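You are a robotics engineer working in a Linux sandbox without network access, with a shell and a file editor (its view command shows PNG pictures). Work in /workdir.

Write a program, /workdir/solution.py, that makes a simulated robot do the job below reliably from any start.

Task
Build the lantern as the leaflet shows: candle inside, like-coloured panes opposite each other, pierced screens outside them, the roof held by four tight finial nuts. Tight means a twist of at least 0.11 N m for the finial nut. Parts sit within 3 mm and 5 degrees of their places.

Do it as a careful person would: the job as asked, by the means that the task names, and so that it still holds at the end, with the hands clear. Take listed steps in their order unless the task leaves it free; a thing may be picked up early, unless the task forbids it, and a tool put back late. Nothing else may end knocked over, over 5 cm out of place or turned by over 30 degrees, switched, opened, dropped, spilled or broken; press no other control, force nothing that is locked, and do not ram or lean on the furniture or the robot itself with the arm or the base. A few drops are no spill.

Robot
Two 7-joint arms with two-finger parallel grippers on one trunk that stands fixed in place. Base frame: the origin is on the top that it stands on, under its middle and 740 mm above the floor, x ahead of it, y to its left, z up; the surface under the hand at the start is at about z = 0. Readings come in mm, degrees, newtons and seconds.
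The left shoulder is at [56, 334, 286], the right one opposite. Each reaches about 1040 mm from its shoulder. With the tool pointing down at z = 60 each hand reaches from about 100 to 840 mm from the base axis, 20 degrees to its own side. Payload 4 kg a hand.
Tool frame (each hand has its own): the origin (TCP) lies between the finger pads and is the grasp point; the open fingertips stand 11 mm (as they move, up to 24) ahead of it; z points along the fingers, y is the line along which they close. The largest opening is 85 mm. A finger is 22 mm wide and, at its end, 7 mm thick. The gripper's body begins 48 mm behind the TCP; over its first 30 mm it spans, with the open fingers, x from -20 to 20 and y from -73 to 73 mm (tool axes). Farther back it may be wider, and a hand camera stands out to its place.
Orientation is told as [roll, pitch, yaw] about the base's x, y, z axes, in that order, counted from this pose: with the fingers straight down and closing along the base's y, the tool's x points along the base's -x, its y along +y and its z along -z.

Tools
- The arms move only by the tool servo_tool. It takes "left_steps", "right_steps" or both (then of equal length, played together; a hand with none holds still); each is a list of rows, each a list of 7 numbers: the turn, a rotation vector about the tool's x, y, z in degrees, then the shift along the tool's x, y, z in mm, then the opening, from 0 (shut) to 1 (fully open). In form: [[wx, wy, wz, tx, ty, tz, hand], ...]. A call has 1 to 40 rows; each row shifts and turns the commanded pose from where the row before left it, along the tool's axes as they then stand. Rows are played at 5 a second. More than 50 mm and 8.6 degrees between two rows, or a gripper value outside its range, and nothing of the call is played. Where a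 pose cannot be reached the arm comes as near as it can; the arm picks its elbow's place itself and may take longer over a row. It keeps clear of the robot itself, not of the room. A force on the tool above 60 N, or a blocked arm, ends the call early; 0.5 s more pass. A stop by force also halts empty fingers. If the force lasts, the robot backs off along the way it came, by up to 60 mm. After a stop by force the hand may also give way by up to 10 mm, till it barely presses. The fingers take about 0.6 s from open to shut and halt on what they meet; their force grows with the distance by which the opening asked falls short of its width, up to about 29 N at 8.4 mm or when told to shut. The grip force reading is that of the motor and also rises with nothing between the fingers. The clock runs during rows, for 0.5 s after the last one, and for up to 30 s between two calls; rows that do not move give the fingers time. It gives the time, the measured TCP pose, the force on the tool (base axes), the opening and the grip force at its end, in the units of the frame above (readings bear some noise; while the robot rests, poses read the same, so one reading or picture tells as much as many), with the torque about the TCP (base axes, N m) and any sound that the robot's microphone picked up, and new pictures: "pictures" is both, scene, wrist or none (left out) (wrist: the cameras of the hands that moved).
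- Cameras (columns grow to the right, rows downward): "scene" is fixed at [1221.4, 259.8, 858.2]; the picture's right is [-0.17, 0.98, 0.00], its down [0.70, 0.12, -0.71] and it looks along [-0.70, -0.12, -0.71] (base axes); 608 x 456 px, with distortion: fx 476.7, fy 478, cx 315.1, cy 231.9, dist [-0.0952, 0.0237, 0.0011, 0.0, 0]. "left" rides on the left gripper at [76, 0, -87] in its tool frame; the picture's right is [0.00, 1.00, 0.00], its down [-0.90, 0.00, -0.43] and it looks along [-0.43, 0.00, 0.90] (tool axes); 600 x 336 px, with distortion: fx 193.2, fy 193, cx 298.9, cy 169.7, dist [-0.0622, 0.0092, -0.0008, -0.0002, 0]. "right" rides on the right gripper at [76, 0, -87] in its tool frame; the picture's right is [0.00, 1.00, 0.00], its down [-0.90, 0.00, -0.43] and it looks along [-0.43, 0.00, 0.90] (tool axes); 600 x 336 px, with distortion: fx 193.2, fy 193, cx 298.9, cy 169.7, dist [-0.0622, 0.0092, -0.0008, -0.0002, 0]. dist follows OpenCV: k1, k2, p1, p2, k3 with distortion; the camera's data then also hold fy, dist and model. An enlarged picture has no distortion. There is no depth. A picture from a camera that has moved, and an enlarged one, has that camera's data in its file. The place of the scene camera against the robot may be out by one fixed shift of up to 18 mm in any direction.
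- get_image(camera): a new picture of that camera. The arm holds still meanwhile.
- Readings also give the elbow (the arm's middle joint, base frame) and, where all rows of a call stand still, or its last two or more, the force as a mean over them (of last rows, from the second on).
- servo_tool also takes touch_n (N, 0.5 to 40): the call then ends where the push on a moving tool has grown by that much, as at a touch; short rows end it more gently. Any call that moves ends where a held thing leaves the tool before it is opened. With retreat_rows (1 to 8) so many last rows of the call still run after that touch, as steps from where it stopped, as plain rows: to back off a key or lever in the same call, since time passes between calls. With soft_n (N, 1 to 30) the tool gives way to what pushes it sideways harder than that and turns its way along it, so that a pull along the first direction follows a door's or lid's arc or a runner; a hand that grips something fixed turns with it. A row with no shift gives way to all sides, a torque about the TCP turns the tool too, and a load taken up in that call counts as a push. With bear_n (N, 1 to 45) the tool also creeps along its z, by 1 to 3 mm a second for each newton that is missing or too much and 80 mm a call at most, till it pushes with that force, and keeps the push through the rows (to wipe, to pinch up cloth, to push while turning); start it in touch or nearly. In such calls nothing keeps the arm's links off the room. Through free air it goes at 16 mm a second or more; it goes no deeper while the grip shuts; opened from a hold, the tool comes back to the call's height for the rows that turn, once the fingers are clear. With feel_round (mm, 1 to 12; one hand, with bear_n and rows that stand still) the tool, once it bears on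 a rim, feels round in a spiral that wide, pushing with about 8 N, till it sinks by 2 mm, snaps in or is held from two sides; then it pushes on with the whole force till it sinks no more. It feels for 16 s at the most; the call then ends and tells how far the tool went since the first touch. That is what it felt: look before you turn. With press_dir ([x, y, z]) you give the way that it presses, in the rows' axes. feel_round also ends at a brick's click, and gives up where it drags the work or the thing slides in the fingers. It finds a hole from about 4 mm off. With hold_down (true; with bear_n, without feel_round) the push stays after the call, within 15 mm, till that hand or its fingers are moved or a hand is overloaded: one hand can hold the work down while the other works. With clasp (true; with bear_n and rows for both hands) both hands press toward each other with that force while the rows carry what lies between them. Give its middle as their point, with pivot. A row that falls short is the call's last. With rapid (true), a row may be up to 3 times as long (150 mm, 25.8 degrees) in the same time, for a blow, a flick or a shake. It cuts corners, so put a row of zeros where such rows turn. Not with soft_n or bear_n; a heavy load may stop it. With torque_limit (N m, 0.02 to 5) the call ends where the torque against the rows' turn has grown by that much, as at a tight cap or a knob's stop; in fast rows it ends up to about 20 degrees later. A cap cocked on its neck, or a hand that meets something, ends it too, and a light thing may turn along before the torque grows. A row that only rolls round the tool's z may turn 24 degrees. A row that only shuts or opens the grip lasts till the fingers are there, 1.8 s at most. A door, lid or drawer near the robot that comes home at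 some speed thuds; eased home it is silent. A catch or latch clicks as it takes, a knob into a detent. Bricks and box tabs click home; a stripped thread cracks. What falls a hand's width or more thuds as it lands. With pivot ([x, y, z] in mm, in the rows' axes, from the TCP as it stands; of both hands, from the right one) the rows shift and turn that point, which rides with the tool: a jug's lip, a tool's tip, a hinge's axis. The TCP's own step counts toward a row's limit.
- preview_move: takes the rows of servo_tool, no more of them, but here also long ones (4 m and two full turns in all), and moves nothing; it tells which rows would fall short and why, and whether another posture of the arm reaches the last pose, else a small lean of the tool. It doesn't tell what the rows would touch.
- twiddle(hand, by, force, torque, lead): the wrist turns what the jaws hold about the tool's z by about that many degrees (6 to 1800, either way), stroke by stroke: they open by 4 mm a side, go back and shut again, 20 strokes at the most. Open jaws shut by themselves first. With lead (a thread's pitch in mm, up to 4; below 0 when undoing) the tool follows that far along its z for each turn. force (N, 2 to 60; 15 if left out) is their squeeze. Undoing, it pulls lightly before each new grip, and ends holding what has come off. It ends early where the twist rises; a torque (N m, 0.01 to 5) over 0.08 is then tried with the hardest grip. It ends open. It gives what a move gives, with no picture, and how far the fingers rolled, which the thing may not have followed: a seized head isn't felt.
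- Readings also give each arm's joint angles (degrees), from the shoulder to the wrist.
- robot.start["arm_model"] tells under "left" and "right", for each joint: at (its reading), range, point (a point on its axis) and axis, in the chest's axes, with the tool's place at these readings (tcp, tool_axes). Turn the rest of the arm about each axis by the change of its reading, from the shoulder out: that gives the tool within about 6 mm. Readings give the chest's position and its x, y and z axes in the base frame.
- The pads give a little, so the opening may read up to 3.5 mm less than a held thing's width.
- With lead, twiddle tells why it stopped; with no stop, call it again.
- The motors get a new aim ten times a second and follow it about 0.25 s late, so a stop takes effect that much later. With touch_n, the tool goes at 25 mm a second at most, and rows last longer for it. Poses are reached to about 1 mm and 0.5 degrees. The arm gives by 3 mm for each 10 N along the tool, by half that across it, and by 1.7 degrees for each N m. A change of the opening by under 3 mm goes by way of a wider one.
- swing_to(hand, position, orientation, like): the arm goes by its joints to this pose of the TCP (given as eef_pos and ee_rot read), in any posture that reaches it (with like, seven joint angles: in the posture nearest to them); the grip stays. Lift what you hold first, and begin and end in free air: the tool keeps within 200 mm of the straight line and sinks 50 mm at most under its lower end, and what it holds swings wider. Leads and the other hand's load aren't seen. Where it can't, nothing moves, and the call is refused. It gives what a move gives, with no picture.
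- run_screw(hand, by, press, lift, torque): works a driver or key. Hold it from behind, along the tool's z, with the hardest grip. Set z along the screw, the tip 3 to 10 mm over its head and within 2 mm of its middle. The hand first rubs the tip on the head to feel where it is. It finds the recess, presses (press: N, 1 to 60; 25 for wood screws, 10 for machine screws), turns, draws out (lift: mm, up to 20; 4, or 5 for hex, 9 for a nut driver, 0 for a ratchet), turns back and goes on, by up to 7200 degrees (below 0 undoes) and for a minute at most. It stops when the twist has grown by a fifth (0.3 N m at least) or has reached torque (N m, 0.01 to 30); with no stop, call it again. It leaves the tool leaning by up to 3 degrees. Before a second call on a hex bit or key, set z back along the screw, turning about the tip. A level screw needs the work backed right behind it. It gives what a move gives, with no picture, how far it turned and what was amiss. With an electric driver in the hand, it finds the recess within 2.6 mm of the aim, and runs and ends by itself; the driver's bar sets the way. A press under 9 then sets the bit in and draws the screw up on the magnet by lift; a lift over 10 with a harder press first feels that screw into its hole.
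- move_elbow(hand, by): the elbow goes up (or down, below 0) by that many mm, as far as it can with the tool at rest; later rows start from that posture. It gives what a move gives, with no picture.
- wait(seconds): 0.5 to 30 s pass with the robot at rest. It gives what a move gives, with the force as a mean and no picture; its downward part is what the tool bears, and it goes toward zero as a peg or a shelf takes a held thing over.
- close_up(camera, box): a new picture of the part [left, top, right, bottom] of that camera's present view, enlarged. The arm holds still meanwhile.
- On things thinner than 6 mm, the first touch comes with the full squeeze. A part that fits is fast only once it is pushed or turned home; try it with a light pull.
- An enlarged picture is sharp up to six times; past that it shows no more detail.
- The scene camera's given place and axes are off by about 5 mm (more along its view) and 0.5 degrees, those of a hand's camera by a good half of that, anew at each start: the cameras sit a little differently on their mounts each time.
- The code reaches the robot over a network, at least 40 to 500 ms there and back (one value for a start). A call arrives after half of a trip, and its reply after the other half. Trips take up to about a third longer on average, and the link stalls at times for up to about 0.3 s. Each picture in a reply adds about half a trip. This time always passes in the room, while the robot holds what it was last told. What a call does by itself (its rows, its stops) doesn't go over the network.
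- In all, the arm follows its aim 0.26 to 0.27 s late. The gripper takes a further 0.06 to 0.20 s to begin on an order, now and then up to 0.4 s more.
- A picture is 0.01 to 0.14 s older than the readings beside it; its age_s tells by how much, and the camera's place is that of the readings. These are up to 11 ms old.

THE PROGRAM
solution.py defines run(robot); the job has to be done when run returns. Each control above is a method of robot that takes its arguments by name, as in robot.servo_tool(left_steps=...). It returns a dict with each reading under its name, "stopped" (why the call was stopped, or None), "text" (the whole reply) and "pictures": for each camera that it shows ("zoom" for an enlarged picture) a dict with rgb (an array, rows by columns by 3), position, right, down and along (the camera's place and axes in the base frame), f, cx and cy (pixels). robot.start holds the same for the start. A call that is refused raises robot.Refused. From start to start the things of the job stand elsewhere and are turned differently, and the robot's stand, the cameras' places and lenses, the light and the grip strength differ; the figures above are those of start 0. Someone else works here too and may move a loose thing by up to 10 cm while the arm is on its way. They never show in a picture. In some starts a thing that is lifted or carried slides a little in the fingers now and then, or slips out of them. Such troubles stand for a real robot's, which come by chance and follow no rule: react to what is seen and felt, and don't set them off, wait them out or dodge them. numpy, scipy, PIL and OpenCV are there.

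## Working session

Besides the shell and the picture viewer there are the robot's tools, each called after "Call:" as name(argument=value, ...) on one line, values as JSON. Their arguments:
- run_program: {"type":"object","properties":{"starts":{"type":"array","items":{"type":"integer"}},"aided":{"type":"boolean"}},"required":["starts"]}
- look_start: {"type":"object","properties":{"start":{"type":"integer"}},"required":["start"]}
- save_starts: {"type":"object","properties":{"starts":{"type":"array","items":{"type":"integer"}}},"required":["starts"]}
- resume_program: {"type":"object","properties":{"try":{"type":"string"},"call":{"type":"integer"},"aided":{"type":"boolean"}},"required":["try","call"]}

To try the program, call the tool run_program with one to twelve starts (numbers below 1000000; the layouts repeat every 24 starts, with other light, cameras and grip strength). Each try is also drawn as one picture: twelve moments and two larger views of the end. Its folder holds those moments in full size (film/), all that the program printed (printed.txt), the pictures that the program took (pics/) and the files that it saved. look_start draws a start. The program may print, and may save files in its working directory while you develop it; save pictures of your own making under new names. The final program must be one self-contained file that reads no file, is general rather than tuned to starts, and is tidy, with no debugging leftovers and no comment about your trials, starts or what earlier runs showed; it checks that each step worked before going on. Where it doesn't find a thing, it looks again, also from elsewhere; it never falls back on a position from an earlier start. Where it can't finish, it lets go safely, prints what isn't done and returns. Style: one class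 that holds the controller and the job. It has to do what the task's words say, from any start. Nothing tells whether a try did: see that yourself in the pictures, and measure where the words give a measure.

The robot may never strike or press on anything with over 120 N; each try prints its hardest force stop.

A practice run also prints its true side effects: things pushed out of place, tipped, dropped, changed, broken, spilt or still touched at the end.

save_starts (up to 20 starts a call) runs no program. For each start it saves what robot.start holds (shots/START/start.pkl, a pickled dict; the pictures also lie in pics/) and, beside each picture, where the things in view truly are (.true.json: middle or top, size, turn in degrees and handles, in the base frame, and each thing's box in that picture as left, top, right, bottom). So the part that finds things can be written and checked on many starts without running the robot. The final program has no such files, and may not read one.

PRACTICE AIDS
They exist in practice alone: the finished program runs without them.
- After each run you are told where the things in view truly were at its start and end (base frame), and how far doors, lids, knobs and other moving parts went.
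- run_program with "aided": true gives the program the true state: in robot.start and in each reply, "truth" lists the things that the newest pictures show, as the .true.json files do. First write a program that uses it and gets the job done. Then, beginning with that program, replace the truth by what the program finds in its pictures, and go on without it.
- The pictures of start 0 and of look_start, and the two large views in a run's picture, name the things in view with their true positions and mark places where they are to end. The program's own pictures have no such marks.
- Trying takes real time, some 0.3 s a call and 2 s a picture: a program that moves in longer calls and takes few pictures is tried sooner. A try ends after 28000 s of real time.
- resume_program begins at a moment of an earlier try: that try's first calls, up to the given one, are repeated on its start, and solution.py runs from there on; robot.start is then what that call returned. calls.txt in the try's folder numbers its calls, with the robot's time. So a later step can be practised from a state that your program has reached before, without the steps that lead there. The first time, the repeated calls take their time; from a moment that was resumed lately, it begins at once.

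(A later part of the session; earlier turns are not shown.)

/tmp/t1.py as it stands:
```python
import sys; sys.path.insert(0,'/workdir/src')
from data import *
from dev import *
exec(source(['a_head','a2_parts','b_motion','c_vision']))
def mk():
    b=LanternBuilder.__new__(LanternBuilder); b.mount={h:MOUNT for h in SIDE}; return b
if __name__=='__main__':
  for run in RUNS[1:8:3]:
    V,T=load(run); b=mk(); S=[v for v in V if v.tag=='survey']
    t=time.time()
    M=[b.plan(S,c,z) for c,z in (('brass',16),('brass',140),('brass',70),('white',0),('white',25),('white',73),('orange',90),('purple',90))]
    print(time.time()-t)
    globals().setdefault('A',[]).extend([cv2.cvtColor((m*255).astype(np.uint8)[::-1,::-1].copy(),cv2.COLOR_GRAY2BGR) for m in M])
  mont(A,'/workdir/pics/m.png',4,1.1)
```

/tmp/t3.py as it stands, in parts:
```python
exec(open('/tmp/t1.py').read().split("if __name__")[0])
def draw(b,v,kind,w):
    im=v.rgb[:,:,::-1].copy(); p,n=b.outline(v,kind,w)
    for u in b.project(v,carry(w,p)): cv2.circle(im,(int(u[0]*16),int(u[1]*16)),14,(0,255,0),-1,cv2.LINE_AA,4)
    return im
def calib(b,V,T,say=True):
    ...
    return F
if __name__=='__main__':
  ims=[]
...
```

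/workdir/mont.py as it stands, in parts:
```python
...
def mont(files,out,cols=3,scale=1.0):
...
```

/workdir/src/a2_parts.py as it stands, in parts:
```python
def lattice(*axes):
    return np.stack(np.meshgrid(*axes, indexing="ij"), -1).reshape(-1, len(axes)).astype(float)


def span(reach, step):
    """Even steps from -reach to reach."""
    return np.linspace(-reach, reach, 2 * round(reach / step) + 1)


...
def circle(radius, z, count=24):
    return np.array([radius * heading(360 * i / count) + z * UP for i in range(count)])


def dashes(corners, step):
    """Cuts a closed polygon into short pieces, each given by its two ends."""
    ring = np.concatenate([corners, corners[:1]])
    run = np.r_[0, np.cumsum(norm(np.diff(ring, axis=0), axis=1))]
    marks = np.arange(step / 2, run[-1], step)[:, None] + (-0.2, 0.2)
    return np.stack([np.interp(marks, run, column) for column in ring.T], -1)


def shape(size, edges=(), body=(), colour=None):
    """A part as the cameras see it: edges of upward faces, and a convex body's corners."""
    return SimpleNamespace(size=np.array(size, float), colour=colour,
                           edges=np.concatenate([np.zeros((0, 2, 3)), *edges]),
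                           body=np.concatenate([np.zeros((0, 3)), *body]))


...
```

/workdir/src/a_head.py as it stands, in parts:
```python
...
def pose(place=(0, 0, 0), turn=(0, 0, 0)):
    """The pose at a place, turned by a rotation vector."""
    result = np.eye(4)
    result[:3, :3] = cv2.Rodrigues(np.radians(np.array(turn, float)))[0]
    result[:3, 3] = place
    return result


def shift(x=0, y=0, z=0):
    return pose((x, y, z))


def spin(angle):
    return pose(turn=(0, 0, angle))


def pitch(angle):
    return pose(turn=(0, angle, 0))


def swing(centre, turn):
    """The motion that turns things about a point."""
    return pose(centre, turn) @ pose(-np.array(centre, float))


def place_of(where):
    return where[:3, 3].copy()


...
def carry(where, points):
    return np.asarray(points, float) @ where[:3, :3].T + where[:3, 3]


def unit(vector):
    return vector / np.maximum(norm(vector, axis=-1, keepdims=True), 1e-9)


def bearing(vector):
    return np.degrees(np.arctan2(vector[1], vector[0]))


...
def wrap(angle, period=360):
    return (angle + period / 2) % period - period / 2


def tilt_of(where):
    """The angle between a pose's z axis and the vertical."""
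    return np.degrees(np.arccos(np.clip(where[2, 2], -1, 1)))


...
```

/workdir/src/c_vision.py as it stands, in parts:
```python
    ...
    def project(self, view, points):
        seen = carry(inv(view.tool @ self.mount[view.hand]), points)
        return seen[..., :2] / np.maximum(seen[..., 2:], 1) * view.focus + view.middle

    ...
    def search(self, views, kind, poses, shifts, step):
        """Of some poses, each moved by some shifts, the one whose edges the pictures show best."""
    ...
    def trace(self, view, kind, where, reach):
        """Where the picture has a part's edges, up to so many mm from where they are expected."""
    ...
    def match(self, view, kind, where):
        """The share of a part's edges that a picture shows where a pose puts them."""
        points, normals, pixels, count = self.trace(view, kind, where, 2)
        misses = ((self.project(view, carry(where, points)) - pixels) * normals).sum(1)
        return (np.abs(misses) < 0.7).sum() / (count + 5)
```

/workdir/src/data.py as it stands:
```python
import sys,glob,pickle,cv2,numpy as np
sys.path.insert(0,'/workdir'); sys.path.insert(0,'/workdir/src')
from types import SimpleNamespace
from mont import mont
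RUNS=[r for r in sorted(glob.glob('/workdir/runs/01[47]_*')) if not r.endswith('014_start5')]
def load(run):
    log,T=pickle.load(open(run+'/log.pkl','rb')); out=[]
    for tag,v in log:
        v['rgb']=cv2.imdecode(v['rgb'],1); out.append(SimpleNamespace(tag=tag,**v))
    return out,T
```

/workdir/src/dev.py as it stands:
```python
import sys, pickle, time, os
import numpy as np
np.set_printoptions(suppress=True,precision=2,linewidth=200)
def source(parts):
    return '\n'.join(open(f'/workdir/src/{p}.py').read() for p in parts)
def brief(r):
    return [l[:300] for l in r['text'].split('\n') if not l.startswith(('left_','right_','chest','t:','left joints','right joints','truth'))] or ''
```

View /workdir/pics/m.png

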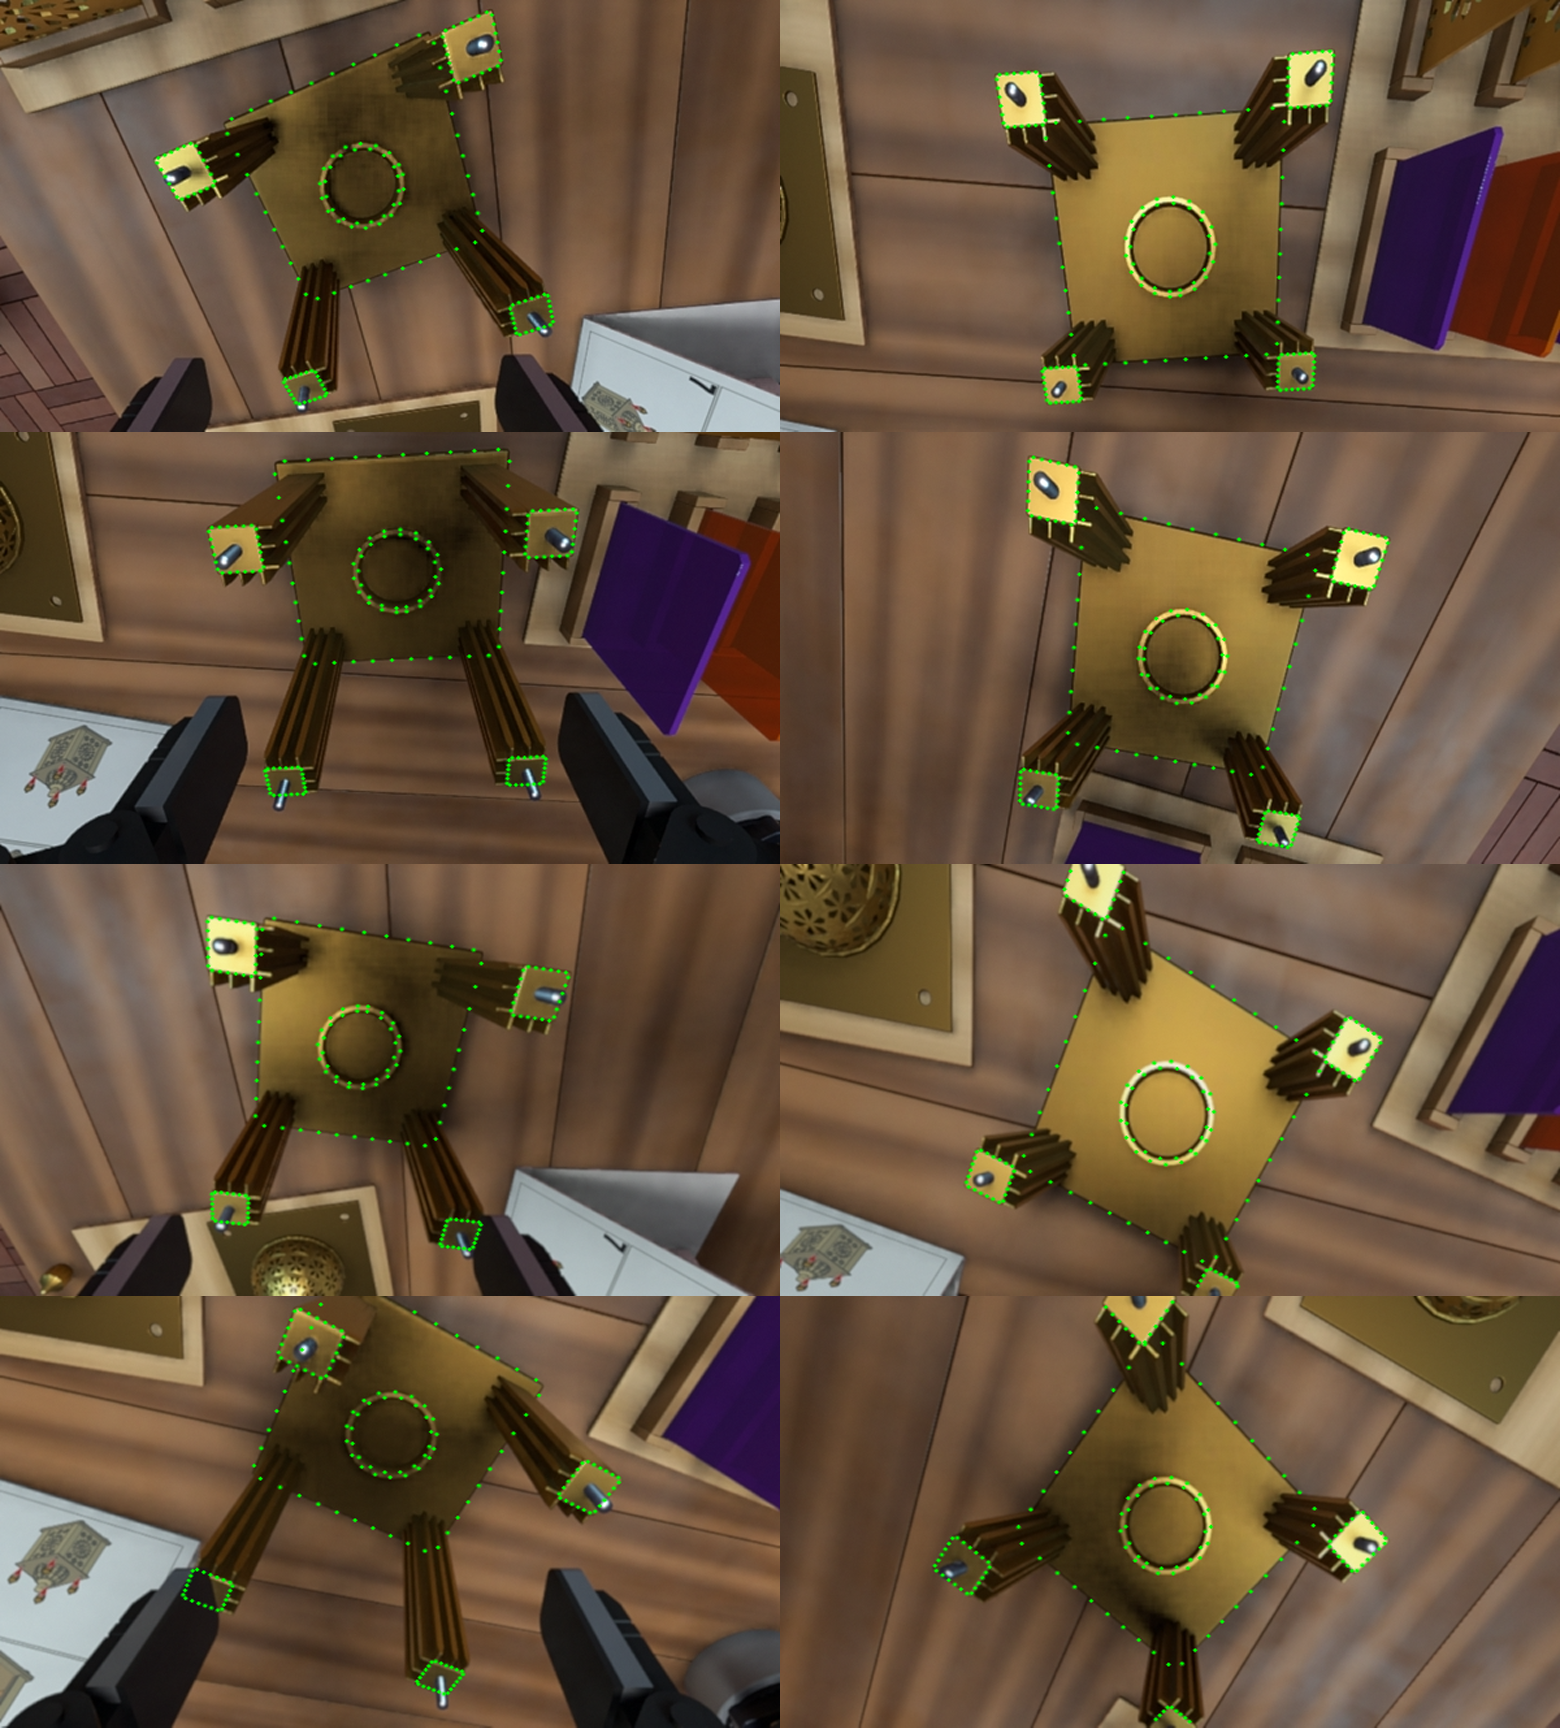

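```bash
cd /workdir && cat > /tmp/t4.py <<'E'
exec(open('/tmp/t3.py').read().split("if __name__")[0].replace("exec(open('/tmp/t1.py').read().split(\"","") if 0 else open('/tmp/t3.py').read().rsplit("if __name__",1)[0])
def resting(kind,place,tilts):
    out=[]
    for tilt in tilts:
        for yaw in (range(0,360,15) if tilt else [0]):
            w=spin(yaw)@pitch(tilt)@shift(z=-SHAPES[kind].size[2]/2)
            out.append(pose(place*(1-UP)-UP*carry(w,SHAPES[kind].body)[:,2].min())@w)
    return out
if __name__=='__main__':
  ims=[]; K=sys.argv[1]
  for run in RUNS:
    V,T=load(run); b=mk(); print(run)
    F=calib(b,V,T,False)
    for i,v in enumerate(V):
        if v.tag==K+' hover':
            W=V[i-3:i]; t=v.target; c=np.array(t['centre'])+np.r_[np.random.uniform(-8,8,2),0]; t0=time.time()
            if K=='roof':
                w=pose(c*(1-UP)+8*UP)@spin(t['yaw']+np.random.uniform(-4,4))
                w=b.search(W,K,[w@spin(a) for a in span(7,1.75)],lattice(span(15,2.5),span(15,2.5),(0,)),3)
            else:
                w=b.search(W,K,resting(K,c,(0,88,126) if K=='nut' else (0,90)),lattice(span(12,3),span(12,3),(0,8)),3)
            w=b.fit(W,K,w,(0,1,2,5),reaches=(4,2.5,1.5,1))
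            w2=b.fit([v],K,b.search([v],K,[w],lattice(span(6,1.5),span(6,1.5),(0,)),2),(0,1,5))
            w3=b.fit(W+[v],K,w2,(0,1,2,5))
            mid=UP*SHAPES[K].size[2]/2
            print(t['tilt'],round(tilt_of(w)),carry(w,mid)-t['centre'],carry(w2,mid)-carry(w,mid),carry(w3,mid)-t['centre'],round(wrap(bearing(w[:,2 if t['tilt'] else 0])-bearing(w2[:,2 if t['tilt'] else 0])),1),np.array([b.match(u,K,w) for u in W]+[b.match(v,K,w2)]),round(time.time()-t0,1))
            if K!='nut' or t['tilt'] or len(ims)<4: ims+=[draw(b,W[0],K,w),draw(b,v,K,w2)]
  mont([i[:,100:500] for i in ims],'/workdir/pics/m.png',4,1)
E
python3 /tmp/t4.py nut
```

```text
/workdir/runs/014_start1
0 0 [-0.23 -0.3   2.28] [ 0.44 -0.13  0.  ] [-0.11 -0.27  2.12] -5.4 [0.7  0.88 0.73 0.75] 0.8
126 126 [ 0.07 -0.64  1.66] [0.06 0.49 0.  ] [ 0.07 -0.54  1.96] -1.4 [0.65 0.89 0.73 0.81] 0.8
0 0 [-0.56 -0.3   1.61] [0.25 0.22 0.  ] [-0.52 -0.16  1.85] 1.2 [0.7  0.83 0.64 0.71] 0.8
0 0 [-0.67 -0.27  1.82] [-0.06 -0.18  0.  ] [-0.68 -0.4   1.95] -0.7 [0.75 0.81 0.82 0.88] 0.8
/workdir/runs/014_start2
0 0 [-1.18  2.65  2.41] [ 1.02 -0.1   0.  ] [-1.04  2.74  1.8 ] -0.2 [0.82 0.86 0.84 0.91] 0.7
0 0 [-0.78  1.91  2.7 ] [-0.18  0.14  0.  ] [-0.85  2.05  2.76] -4.9 [0.64 0.88 0.73 0.77] 0.7
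0 0 [-1.04  2.44  2.21] [ 1.17 -0.04  0.  ] [-0.78  2.71  1.16] 2.7 [0.71 0.81 0.61 0.75] 0.7
0 0 [-0.82  2.26  3.06] [1.43 0.09 0.  ] [-0.76  2.37  2.9 ] -5.1 [0.86 0.88 0.8  0.91] 0.7
/workdir/runs/014_start6
0 0 [-0.21  0.63  2.71] [ 0.71 -0.5   0.  ] [0.02 0.32 2.33] 6.4 [0.61 0.81 0.68 0.86] 0.6
0 0 [ 0.13 -0.26  3.28] [ 0.78 -0.85  0.  ] [ 0.23 -0.54  2.69] -4.8 [0.46 0.74 0.61 0.73] 0.8
0 0 [-0.03  0.38  1.98] [-0.28 -0.49  0.  ] [-0.05  0.32  2.05] -0.5 [0.77 0.81 0.75 0.8 ] 0.7
0 0 [-0.41 -0.25  1.67] [-0.67 -0.02  0.  ] [-0.69 -0.29  2.11] -4.2 [0.66 0.88 0.7  0.89] 0.7
/workdir/runs/017_start11
0 0 [-0.34 -0.58  2.21] [ 0.33 -0.36  0.  ] [-0.24 -0.63  1.87] 4.1 [0.79 0.79 0.71 0.84] 0.7
126 126 [ 0.15 -0.09  1.99] [ 0.47 -0.57  0.  ] [ 0.31 -0.33  1.43] -0.2 [0.65 0.85 0.78 0.77] 0.7
0 0 [-0.51 -0.25  1.63] [-0.04  0.12  0.  ] [-0.53 -0.2   1.98] -4.6 [0.5  0.88 0.64 0.88] 0.7
0 0 [-0.41 -0.15  1.68] [ 0.04 -0.03  0.  ] [-0.4  -0.15  1.73] -1.1 [0.73 0.88 0.59 0.88] 0.7
/workdir/runs/017_start12
0 0 [-1.04  0.29  2.28] [ 0.76 -0.22  0.  ] [-0.86  0.25  1.78] 3.0 [0.79 0.86 0.77 0.86] 0.7
0 0 [-0.59  0.32  1.63] [ 0.39 -0.34  0.  ] [-0.57  0.16  1.56] 1.1 [0.77 0.83 0.82 0.89] 0.7
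0 0 [-0.   -0.46  2.22] [0.71 0.05 0.  ] [ 0.04 -0.46  1.86] 6.3 [0.68 0.88 0.75 0.86] 0.8
0 0 [-0.6  -0.68  1.93] [0.47 0.28 0.  ] [-0.55 -0.59  1.88] 3.8 [0.71 0.81 0.7  0.8 ] 0.7
/workdir/runs/017_start13
0 0 [-0.29 -0.69  1.68] [0.11 0.34 0.  ] [-0.25 -0.68  2.01] -0.9 [0.84 0.79 0.8  0.86] 0.7
0 0 [-0.23  0.03  1.68] [0.44 0.04 0.  ] [-0.19  0.13  1.6 ] -3.8 [0.84 0.76 0.75 0.8 ] 0.7
88 88 [ 0.6  -0.15  0.88] [0.64 0.61 0.  ] [ 0.61 -0.12  0.94] -2.3 [0.54 0.74 0.7  0.57] 0.7
0 0 [ 0.28 -0.56  1.92] [0.39 0.14 0.  ] [ 0.31 -0.56  1.57] 1.2 [0.7  0.81 0.64 0.84] 0.7
/workdir/runs/017_start19
0 0 [0.4  0.07 1.79] [ 0.29 -0.2   0.  ] [0.42 0.04 1.77] -2.8 [0.77 0.86 0.79 0.7 ] 0.7
0 0 [0.26 0.14 2.74] [0.27 0.16 0.  ] [0.32 0.12 2.54] -2.7 [0.64 0.83 0.73 0.84] 0.7
88 88 [-0.18 -0.37  1.35] [0.17 0.27 0.  ] [-0.18 -0.36  1.72] -2.1 [0.53 0.81 0.7  0.85] 0.7
0 0 [0.02 0.65 3.2 ] [-6. -6.  0.] [0.05 0.65 3.18] 0.0 [0.71 0.88 0.86 0.  ] 0.8
/workdir/runs/017_start22
0 0 [-0.69  0.49  1.65] [ 0.33 -0.35  0.  ] [-0.65  0.27  1.53] -5.0 [0.79 0.88 0.75 0.84] 0.7
0 0 [ 0.06 -0.24  1.86] [ 0.2  -0.14  0.  ] [ 0.12 -0.33  1.75] 5.0 [0.61 0.88 0.7  0.8 ] 0.8
0 0 [0.21 0.04 1.82] [0.41 0.27 0.  ] [0.26 0.01 1.41] -1.3 [0.88 0.88 0.7  0.79] 0.8
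0 0 [-0.17 -0.02  1.5 ] [-0.19 -0.    0.  ] [-0.19 -0.04  1.65] 4.4 [0.75 0.88 0.7  0.79] 0.7
/workdir/runs/017_start5
```

View /workdir/pics/m.png

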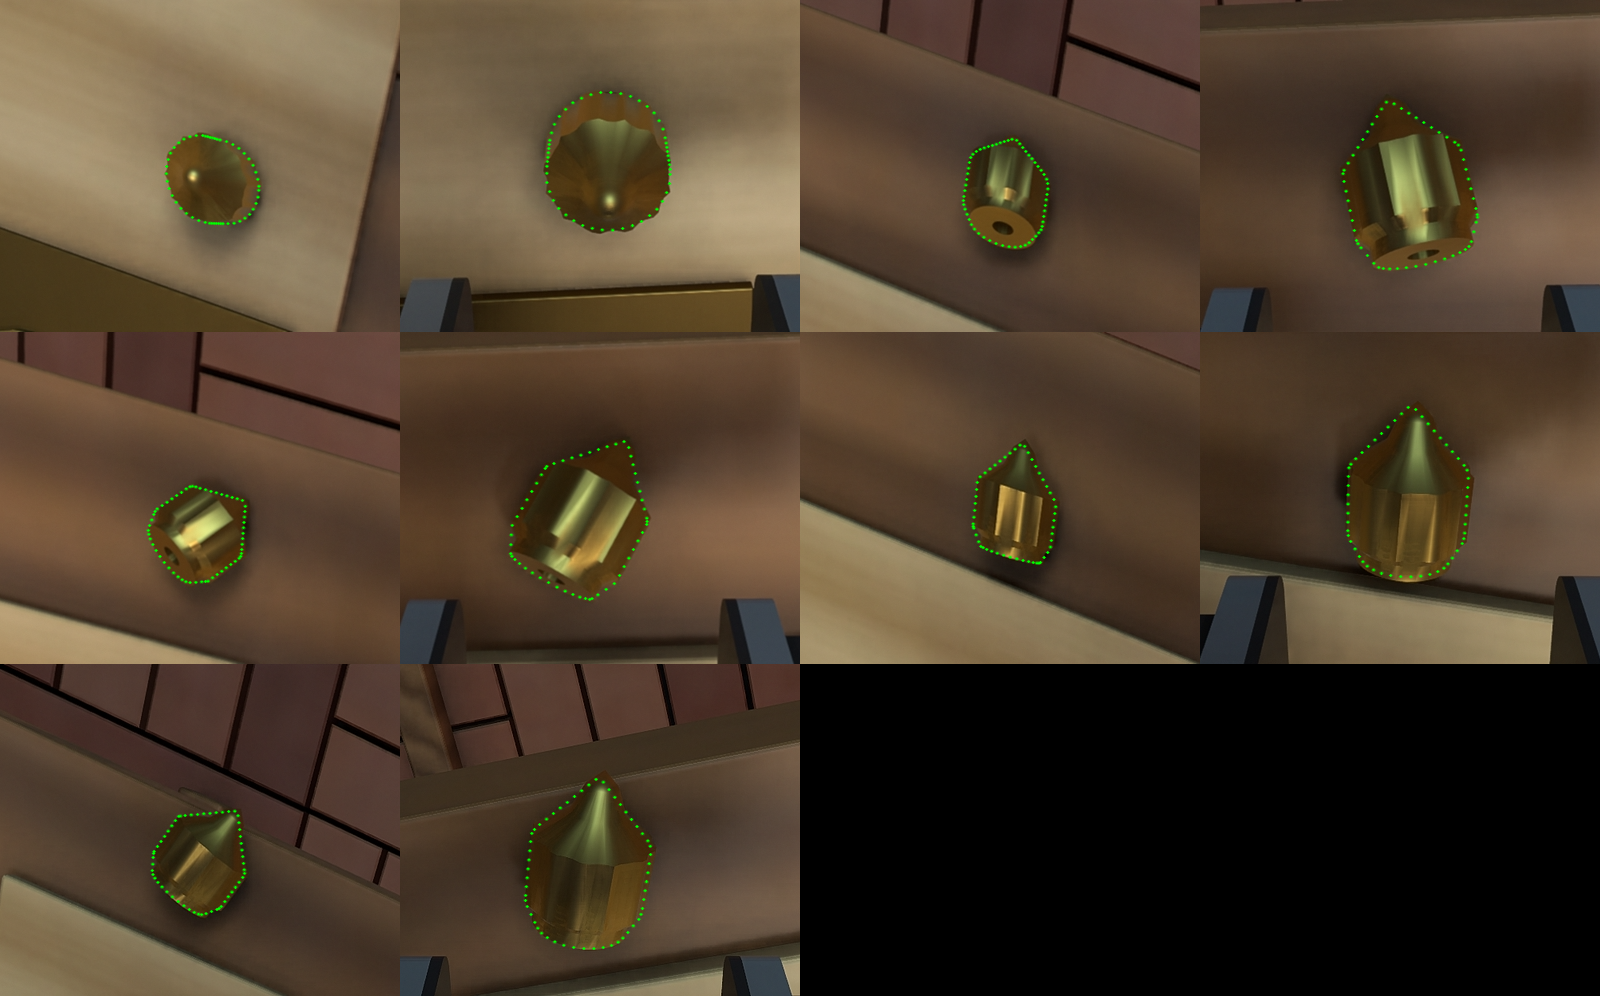

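```bash
cd /workdir && python3 /tmp/t4.py roof | grep -v workdir; cp pics/m.png pics/m2.png; python3 /tmp/t4.py candle | grep -v workdir
```

```text
0 0 [ 0.63 -1.14  0.31] [-0.22  0.36  0.  ] [ 0.57 -1.12  0.28] 0.4 [0.88 0.8  0.8  0.89] 0.5
0 0 [-0.85  1.48  0.9 ] [ 2.17 -0.14  0.  ] [-0.75  1.55  0.86] 0.3 [0.86 0.88 0.81 0.86] 0.5
0 0 [ 0.13 -0.41  1.04] [ 0.56 -0.02  0.  ] [ 0.32 -0.47  0.78] -0.0 [0.87 0.94 0.67 0.89] 0.5
0 0 [-0.1  -0.57 -0.03] [ 0.28 -0.33  0.  ] [ 0.05 -0.65  0.01] -0.1 [0.54 0.92 0.59 0.93] 0.5
0 0 [ 0.13 -0.33  0.47] [ 0.34 -0.13  0.  ] [ 0.22 -0.32  0.24] 0.1 [0.88 0.92 0.63 0.86] 0.5
0 0 [-0.14 -0.31  0.75] [0.52 0.68 0.  ] [-0.04 -0.17  0.62] 0.0 [0.88 0.86 0.87 0.83] 0.5
0 0 [ 0.69 -0.09  0.55] [0.45 0.29 0.  ] [0.79 0.08 0.24] -0.1 [0.86 0.87 0.59 0.86] 0.5
0 0 [-0.11 -0.2  -0.14] [-0.27 -0.17  0.  ] [-0.19 -0.24 -0.01] -0.1 [0.9  0.92 0.7  0.81] 0.4
0 0 [ 0.48 -1.08 -3.31] [0.33 0.61 0.  ] [ 0.45 -1.07 -3.55] 2.4 [0.71 0.59 0.54 0.59] 0.6
90 90 [-2.89 -3.04  1.82] [0.73 0.23 0.  ] [-2.55 -2.74  1.1 ] -0.3 [0.66 0.6  0.58 0.76] 0.7
90 90 [-2.33 -2.3   1.41] [-0.04 -0.76  0.  ] [-2.28 -2.78  0.48] 0.1 [0.47 0.66 0.62 0.56] 0.7
0 0 [-0.84  0.06 -3.71] [0.68 0.1  0.  ] [-0.55 -0.1  -4.32] -8.5 [0.69 0.59 0.43 0.54] 0.7
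0 0 [-0.85 -0.64 -3.38] [0.43 0.18 0.  ] [-0.8  -0.52 -3.7 ] 3.2 [0.7  0.59 0.62 0.61] 0.8
0 0 [ 0.49 -0.76 -3.72] [0.23 0.19 0.  ] [ 0.51 -0.68 -3.9 ] 7.3 [0.73 0.59 0.48 0.51] 0.6
0 0 [-1.44  0.32 -2.13] [ 1.3  -0.45  0.  ] [ 0.2   0.1  -3.04] 0.2 [0.67 0.33 0.21 0.56] 0.9
90 90 [-13.43 -10.99   0.88] [0.45 0.71 0.  ] [-13.46 -10.88   0.87] 0.1 [0.64 0.65 0.46 0.66] 0.7
0 0 [-0.36 -0.31 -3.77] [-0.35 -0.35  0.  ] [-0.41 -0.39 -3.57] -0.7 [0.67 0.59 0.5  0.54] 0.7
```

View /workdir/pics/m.png

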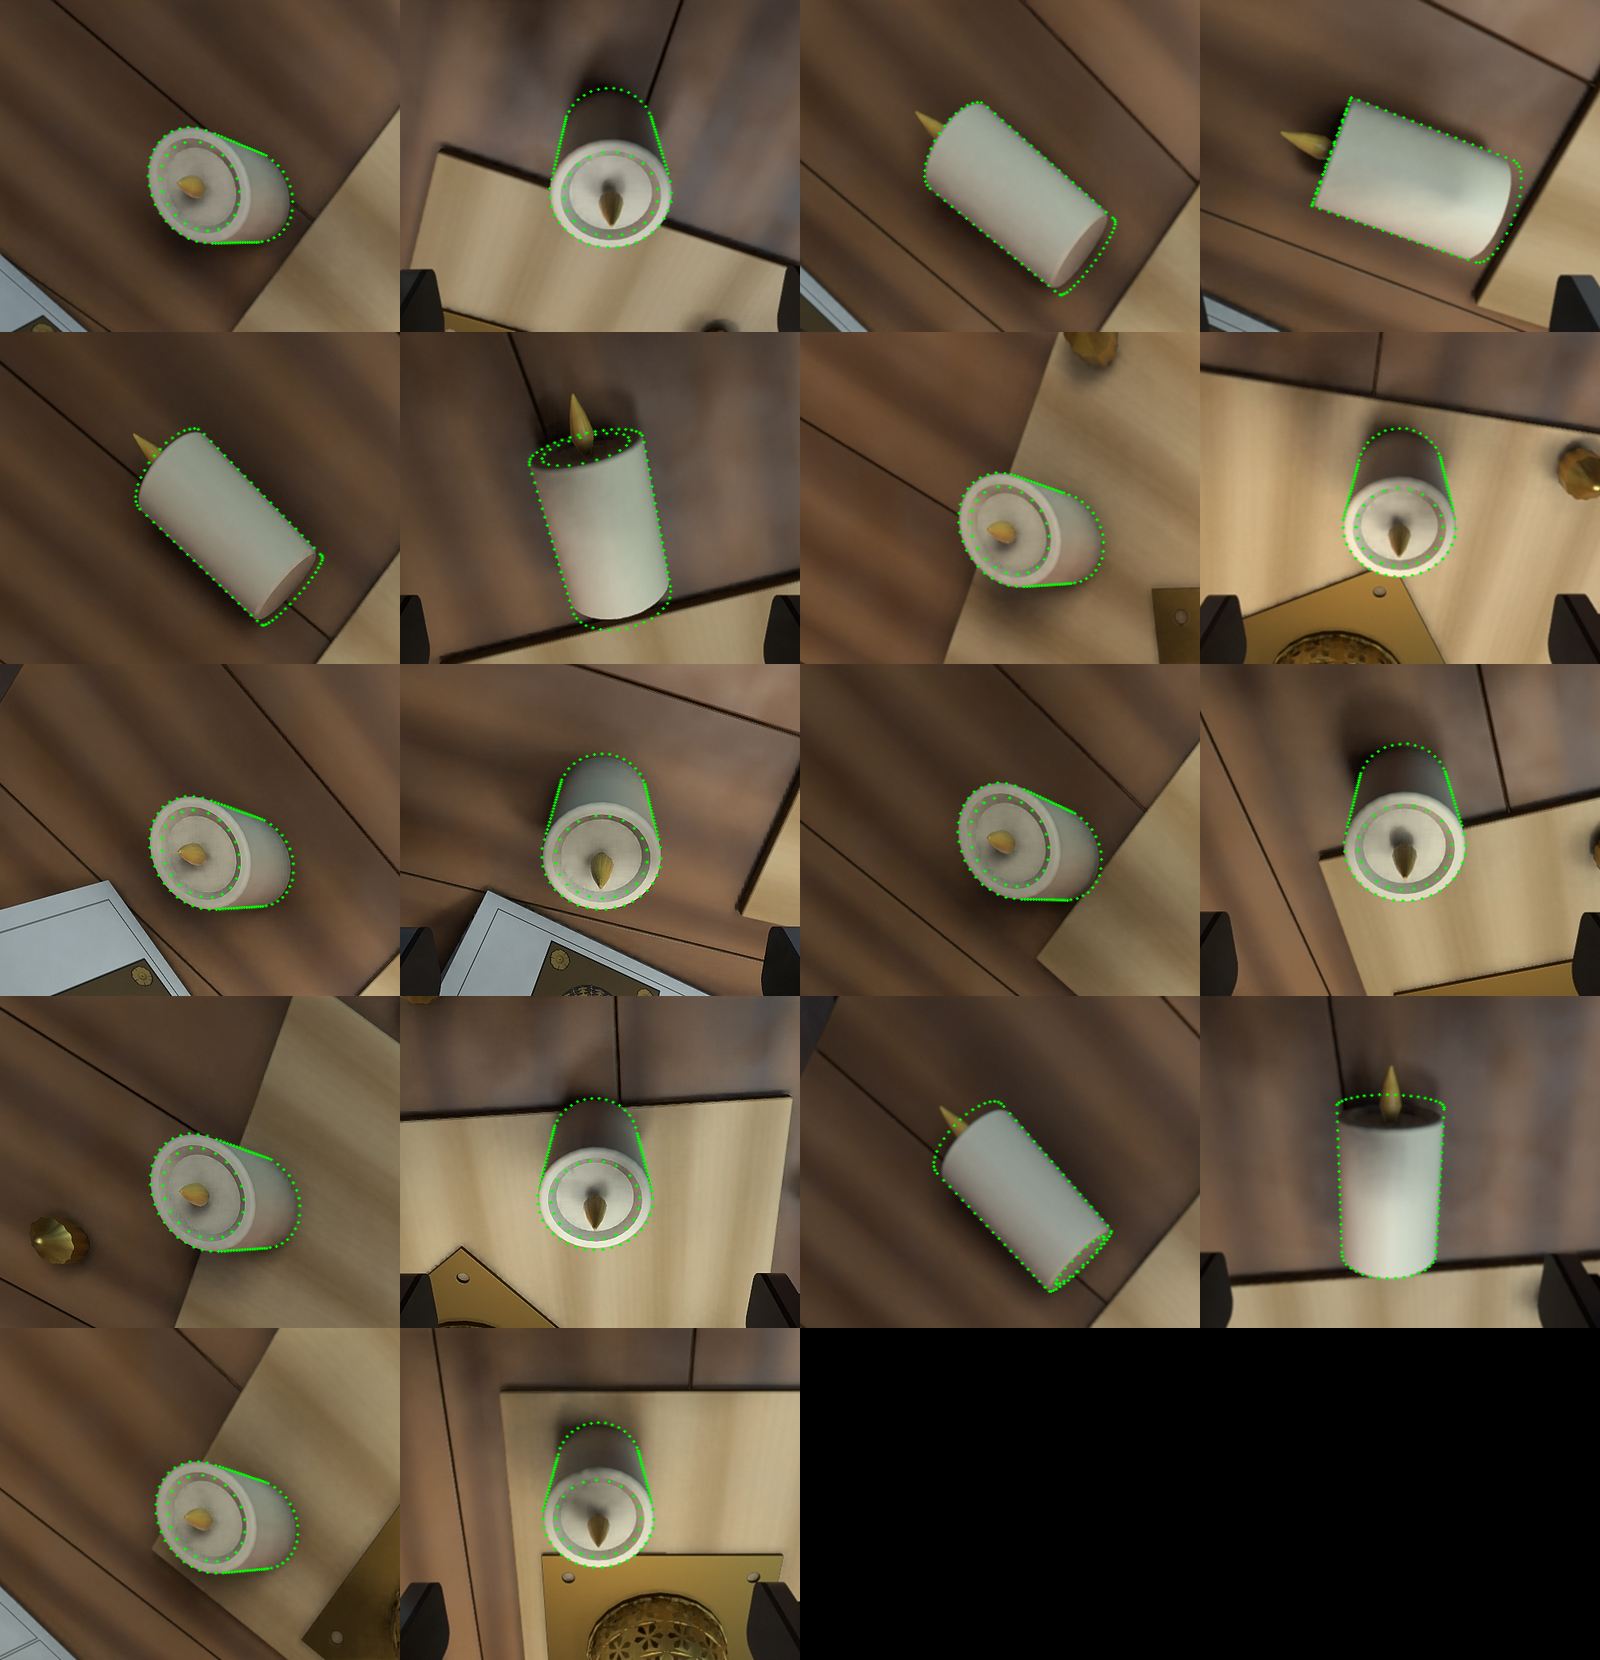

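```bash
cd /workdir && cat > /tmp/t5.py <<'E'
exec(open('/tmp/t4.py').read().rsplit("if __name__",1)[0])
K=sys.argv[1]
def setshape(p):
    if K=='nut': SHAPES[K]=shape((22,22,30),body=[circle(p[0],0),circle(p[1],p[2]),circle(p[1],p[3]),circle(p[5],p[4])],colour='brass')
    else: SHAPES[K]=shape((44,44,86),[dashes(circle(p[0],p[1]),5)],[circle(p[2],0),circle(p[2],p[3])])
p=np.array([8.5,10.8,4.5,18,30,.5] if K=='nut' else [17,65,22,65.]); setshape(p)
C=[]
for run in RUNS:
    V,T=load(run); b=mk(); F=calib(b,V,T,False)
    for i,v in enumerate(V):
        if v.tag==K+' hover':
            W=V[i-3:i+1]; t=v.target; c=np.array(t['centre'])
            w=b.search(W,K,resting(K,c,(t['tilt'],)),lattice(span(3,1.5),span(3,1.5),(0,8)),2)
            w=b.fit(W,K,w,(0,1,2,5))
            if b.match(v,K,w)>.3: C.append([b,W,w,t])
    del V
for it in range(5):
    J=[];R=[]
    for n,c in enumerate(C):
        b,W,w,t=c; setshape(p); w=c[2]=b.fit(W,K,w,(0,1,2,5),reaches=(1.5,1))
        for v in W:
            pts,nn,px,_=b.trace(v,K,w,1.5)
            r=lambda w,pts=pts:((b.project(v,carry(w,pts))-px)*nn).sum(1)
            r0=r(w); row=np.zeros((len(r0),len(p)+4*len(C)))
            for k,d in enumerate([shift(.1),shift(0,.1),shift(0,0,.1),swing(place_of(w),UP*.1)]): row[:,len(p)+4*n+k]=(r(d@w)-r0)/.1
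            # shape derivative: barycentric move of the points
            z=pts[:,2]; rad=unit(pts*(1-UP)); 
            if K=='nut':
                zs=[0,p[2],p[3],p[4]]; B=[np.interp(z,zs,e) for e in np.eye(4)]
                D=[rad*B[0][:,None],rad*(B[1]+B[2])[:,None],UP*B[1][:,None],UP*B[2][:,None],UP*B[3][:,None],rad*B[3][:,None]]
            else:
                inn=(norm(pts[:,:2],axis=1)<19.5)[:,None]
                D=[rad*inn,UP*inn,rad*~inn,UP*(z/p[3])[:,None]*~inn]
            for k,d in enumerate(D): row[:,k]=(r(w,pts+.1*d)-r0)/.1
            wt=1/np.sqrt(1+(r0/.4)**2); J.append(row*wt[:,None]);R.append(r0*wt)
        row=np.zeros((1,len(p)+4*len(C))); row[0,len(p)+4*n+2]=1.5; J.append(row); R.append([1.5*(carry(w,UP*SHAPES[K].size[2]/2)[2]-t['centre'][2]-.4)])
    J=np.concatenate(J);R=np.concatenate(R); d=-np.linalg.solve(J.T@J+np.eye(J.shape[1])*.3,J.T@R); p=p+d[:len(p)]*1.2
    print(p,np.median(abs(R)),np.mean([carry(c[2],UP*SHAPES[K].size[2]/2)[2]-c[3]['centre'][2] for c in C]))
E
python3 /tmp/t5.py nut; python3 /tmp/t5.py candle
```

```text
[ 8.51 10.89  5.34 18.14 30.23  0.42] 0.21009038645377842 1.0596502447481921
[ 8.51 10.92  5.55 18.08 30.28  0.43] 0.210058347678077 0.6693481813156291
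[ 8.52 10.94  5.65 18.05 30.22  0.5 ] 0.20997352773247563 0.6402477399854695
[ 8.53 10.95  5.67 18.03 30.13  0.59] 0.2099040850194993 0.6373418338459463
[ 8.53 10.95  5.67 18.04 30.03  0.71] 0.20992989892808944 0.6599619793340806
[17.8  65.34 21.98 65.05] 0.21690556234815045 0.5343959911938414
[17.96 65.58 21.96 65.09] 0.21467268354668595 0.8414077790121878
[17.99 65.69 21.95 65.08] 0.15836381591770324 0.8327630005047248
[18.   65.74 21.95 65.09] 0.15839364295859423 0.8093161772841783
[18.   65.77 21.95 65.08] 0.15832050648303164 0.7777707732302572
```

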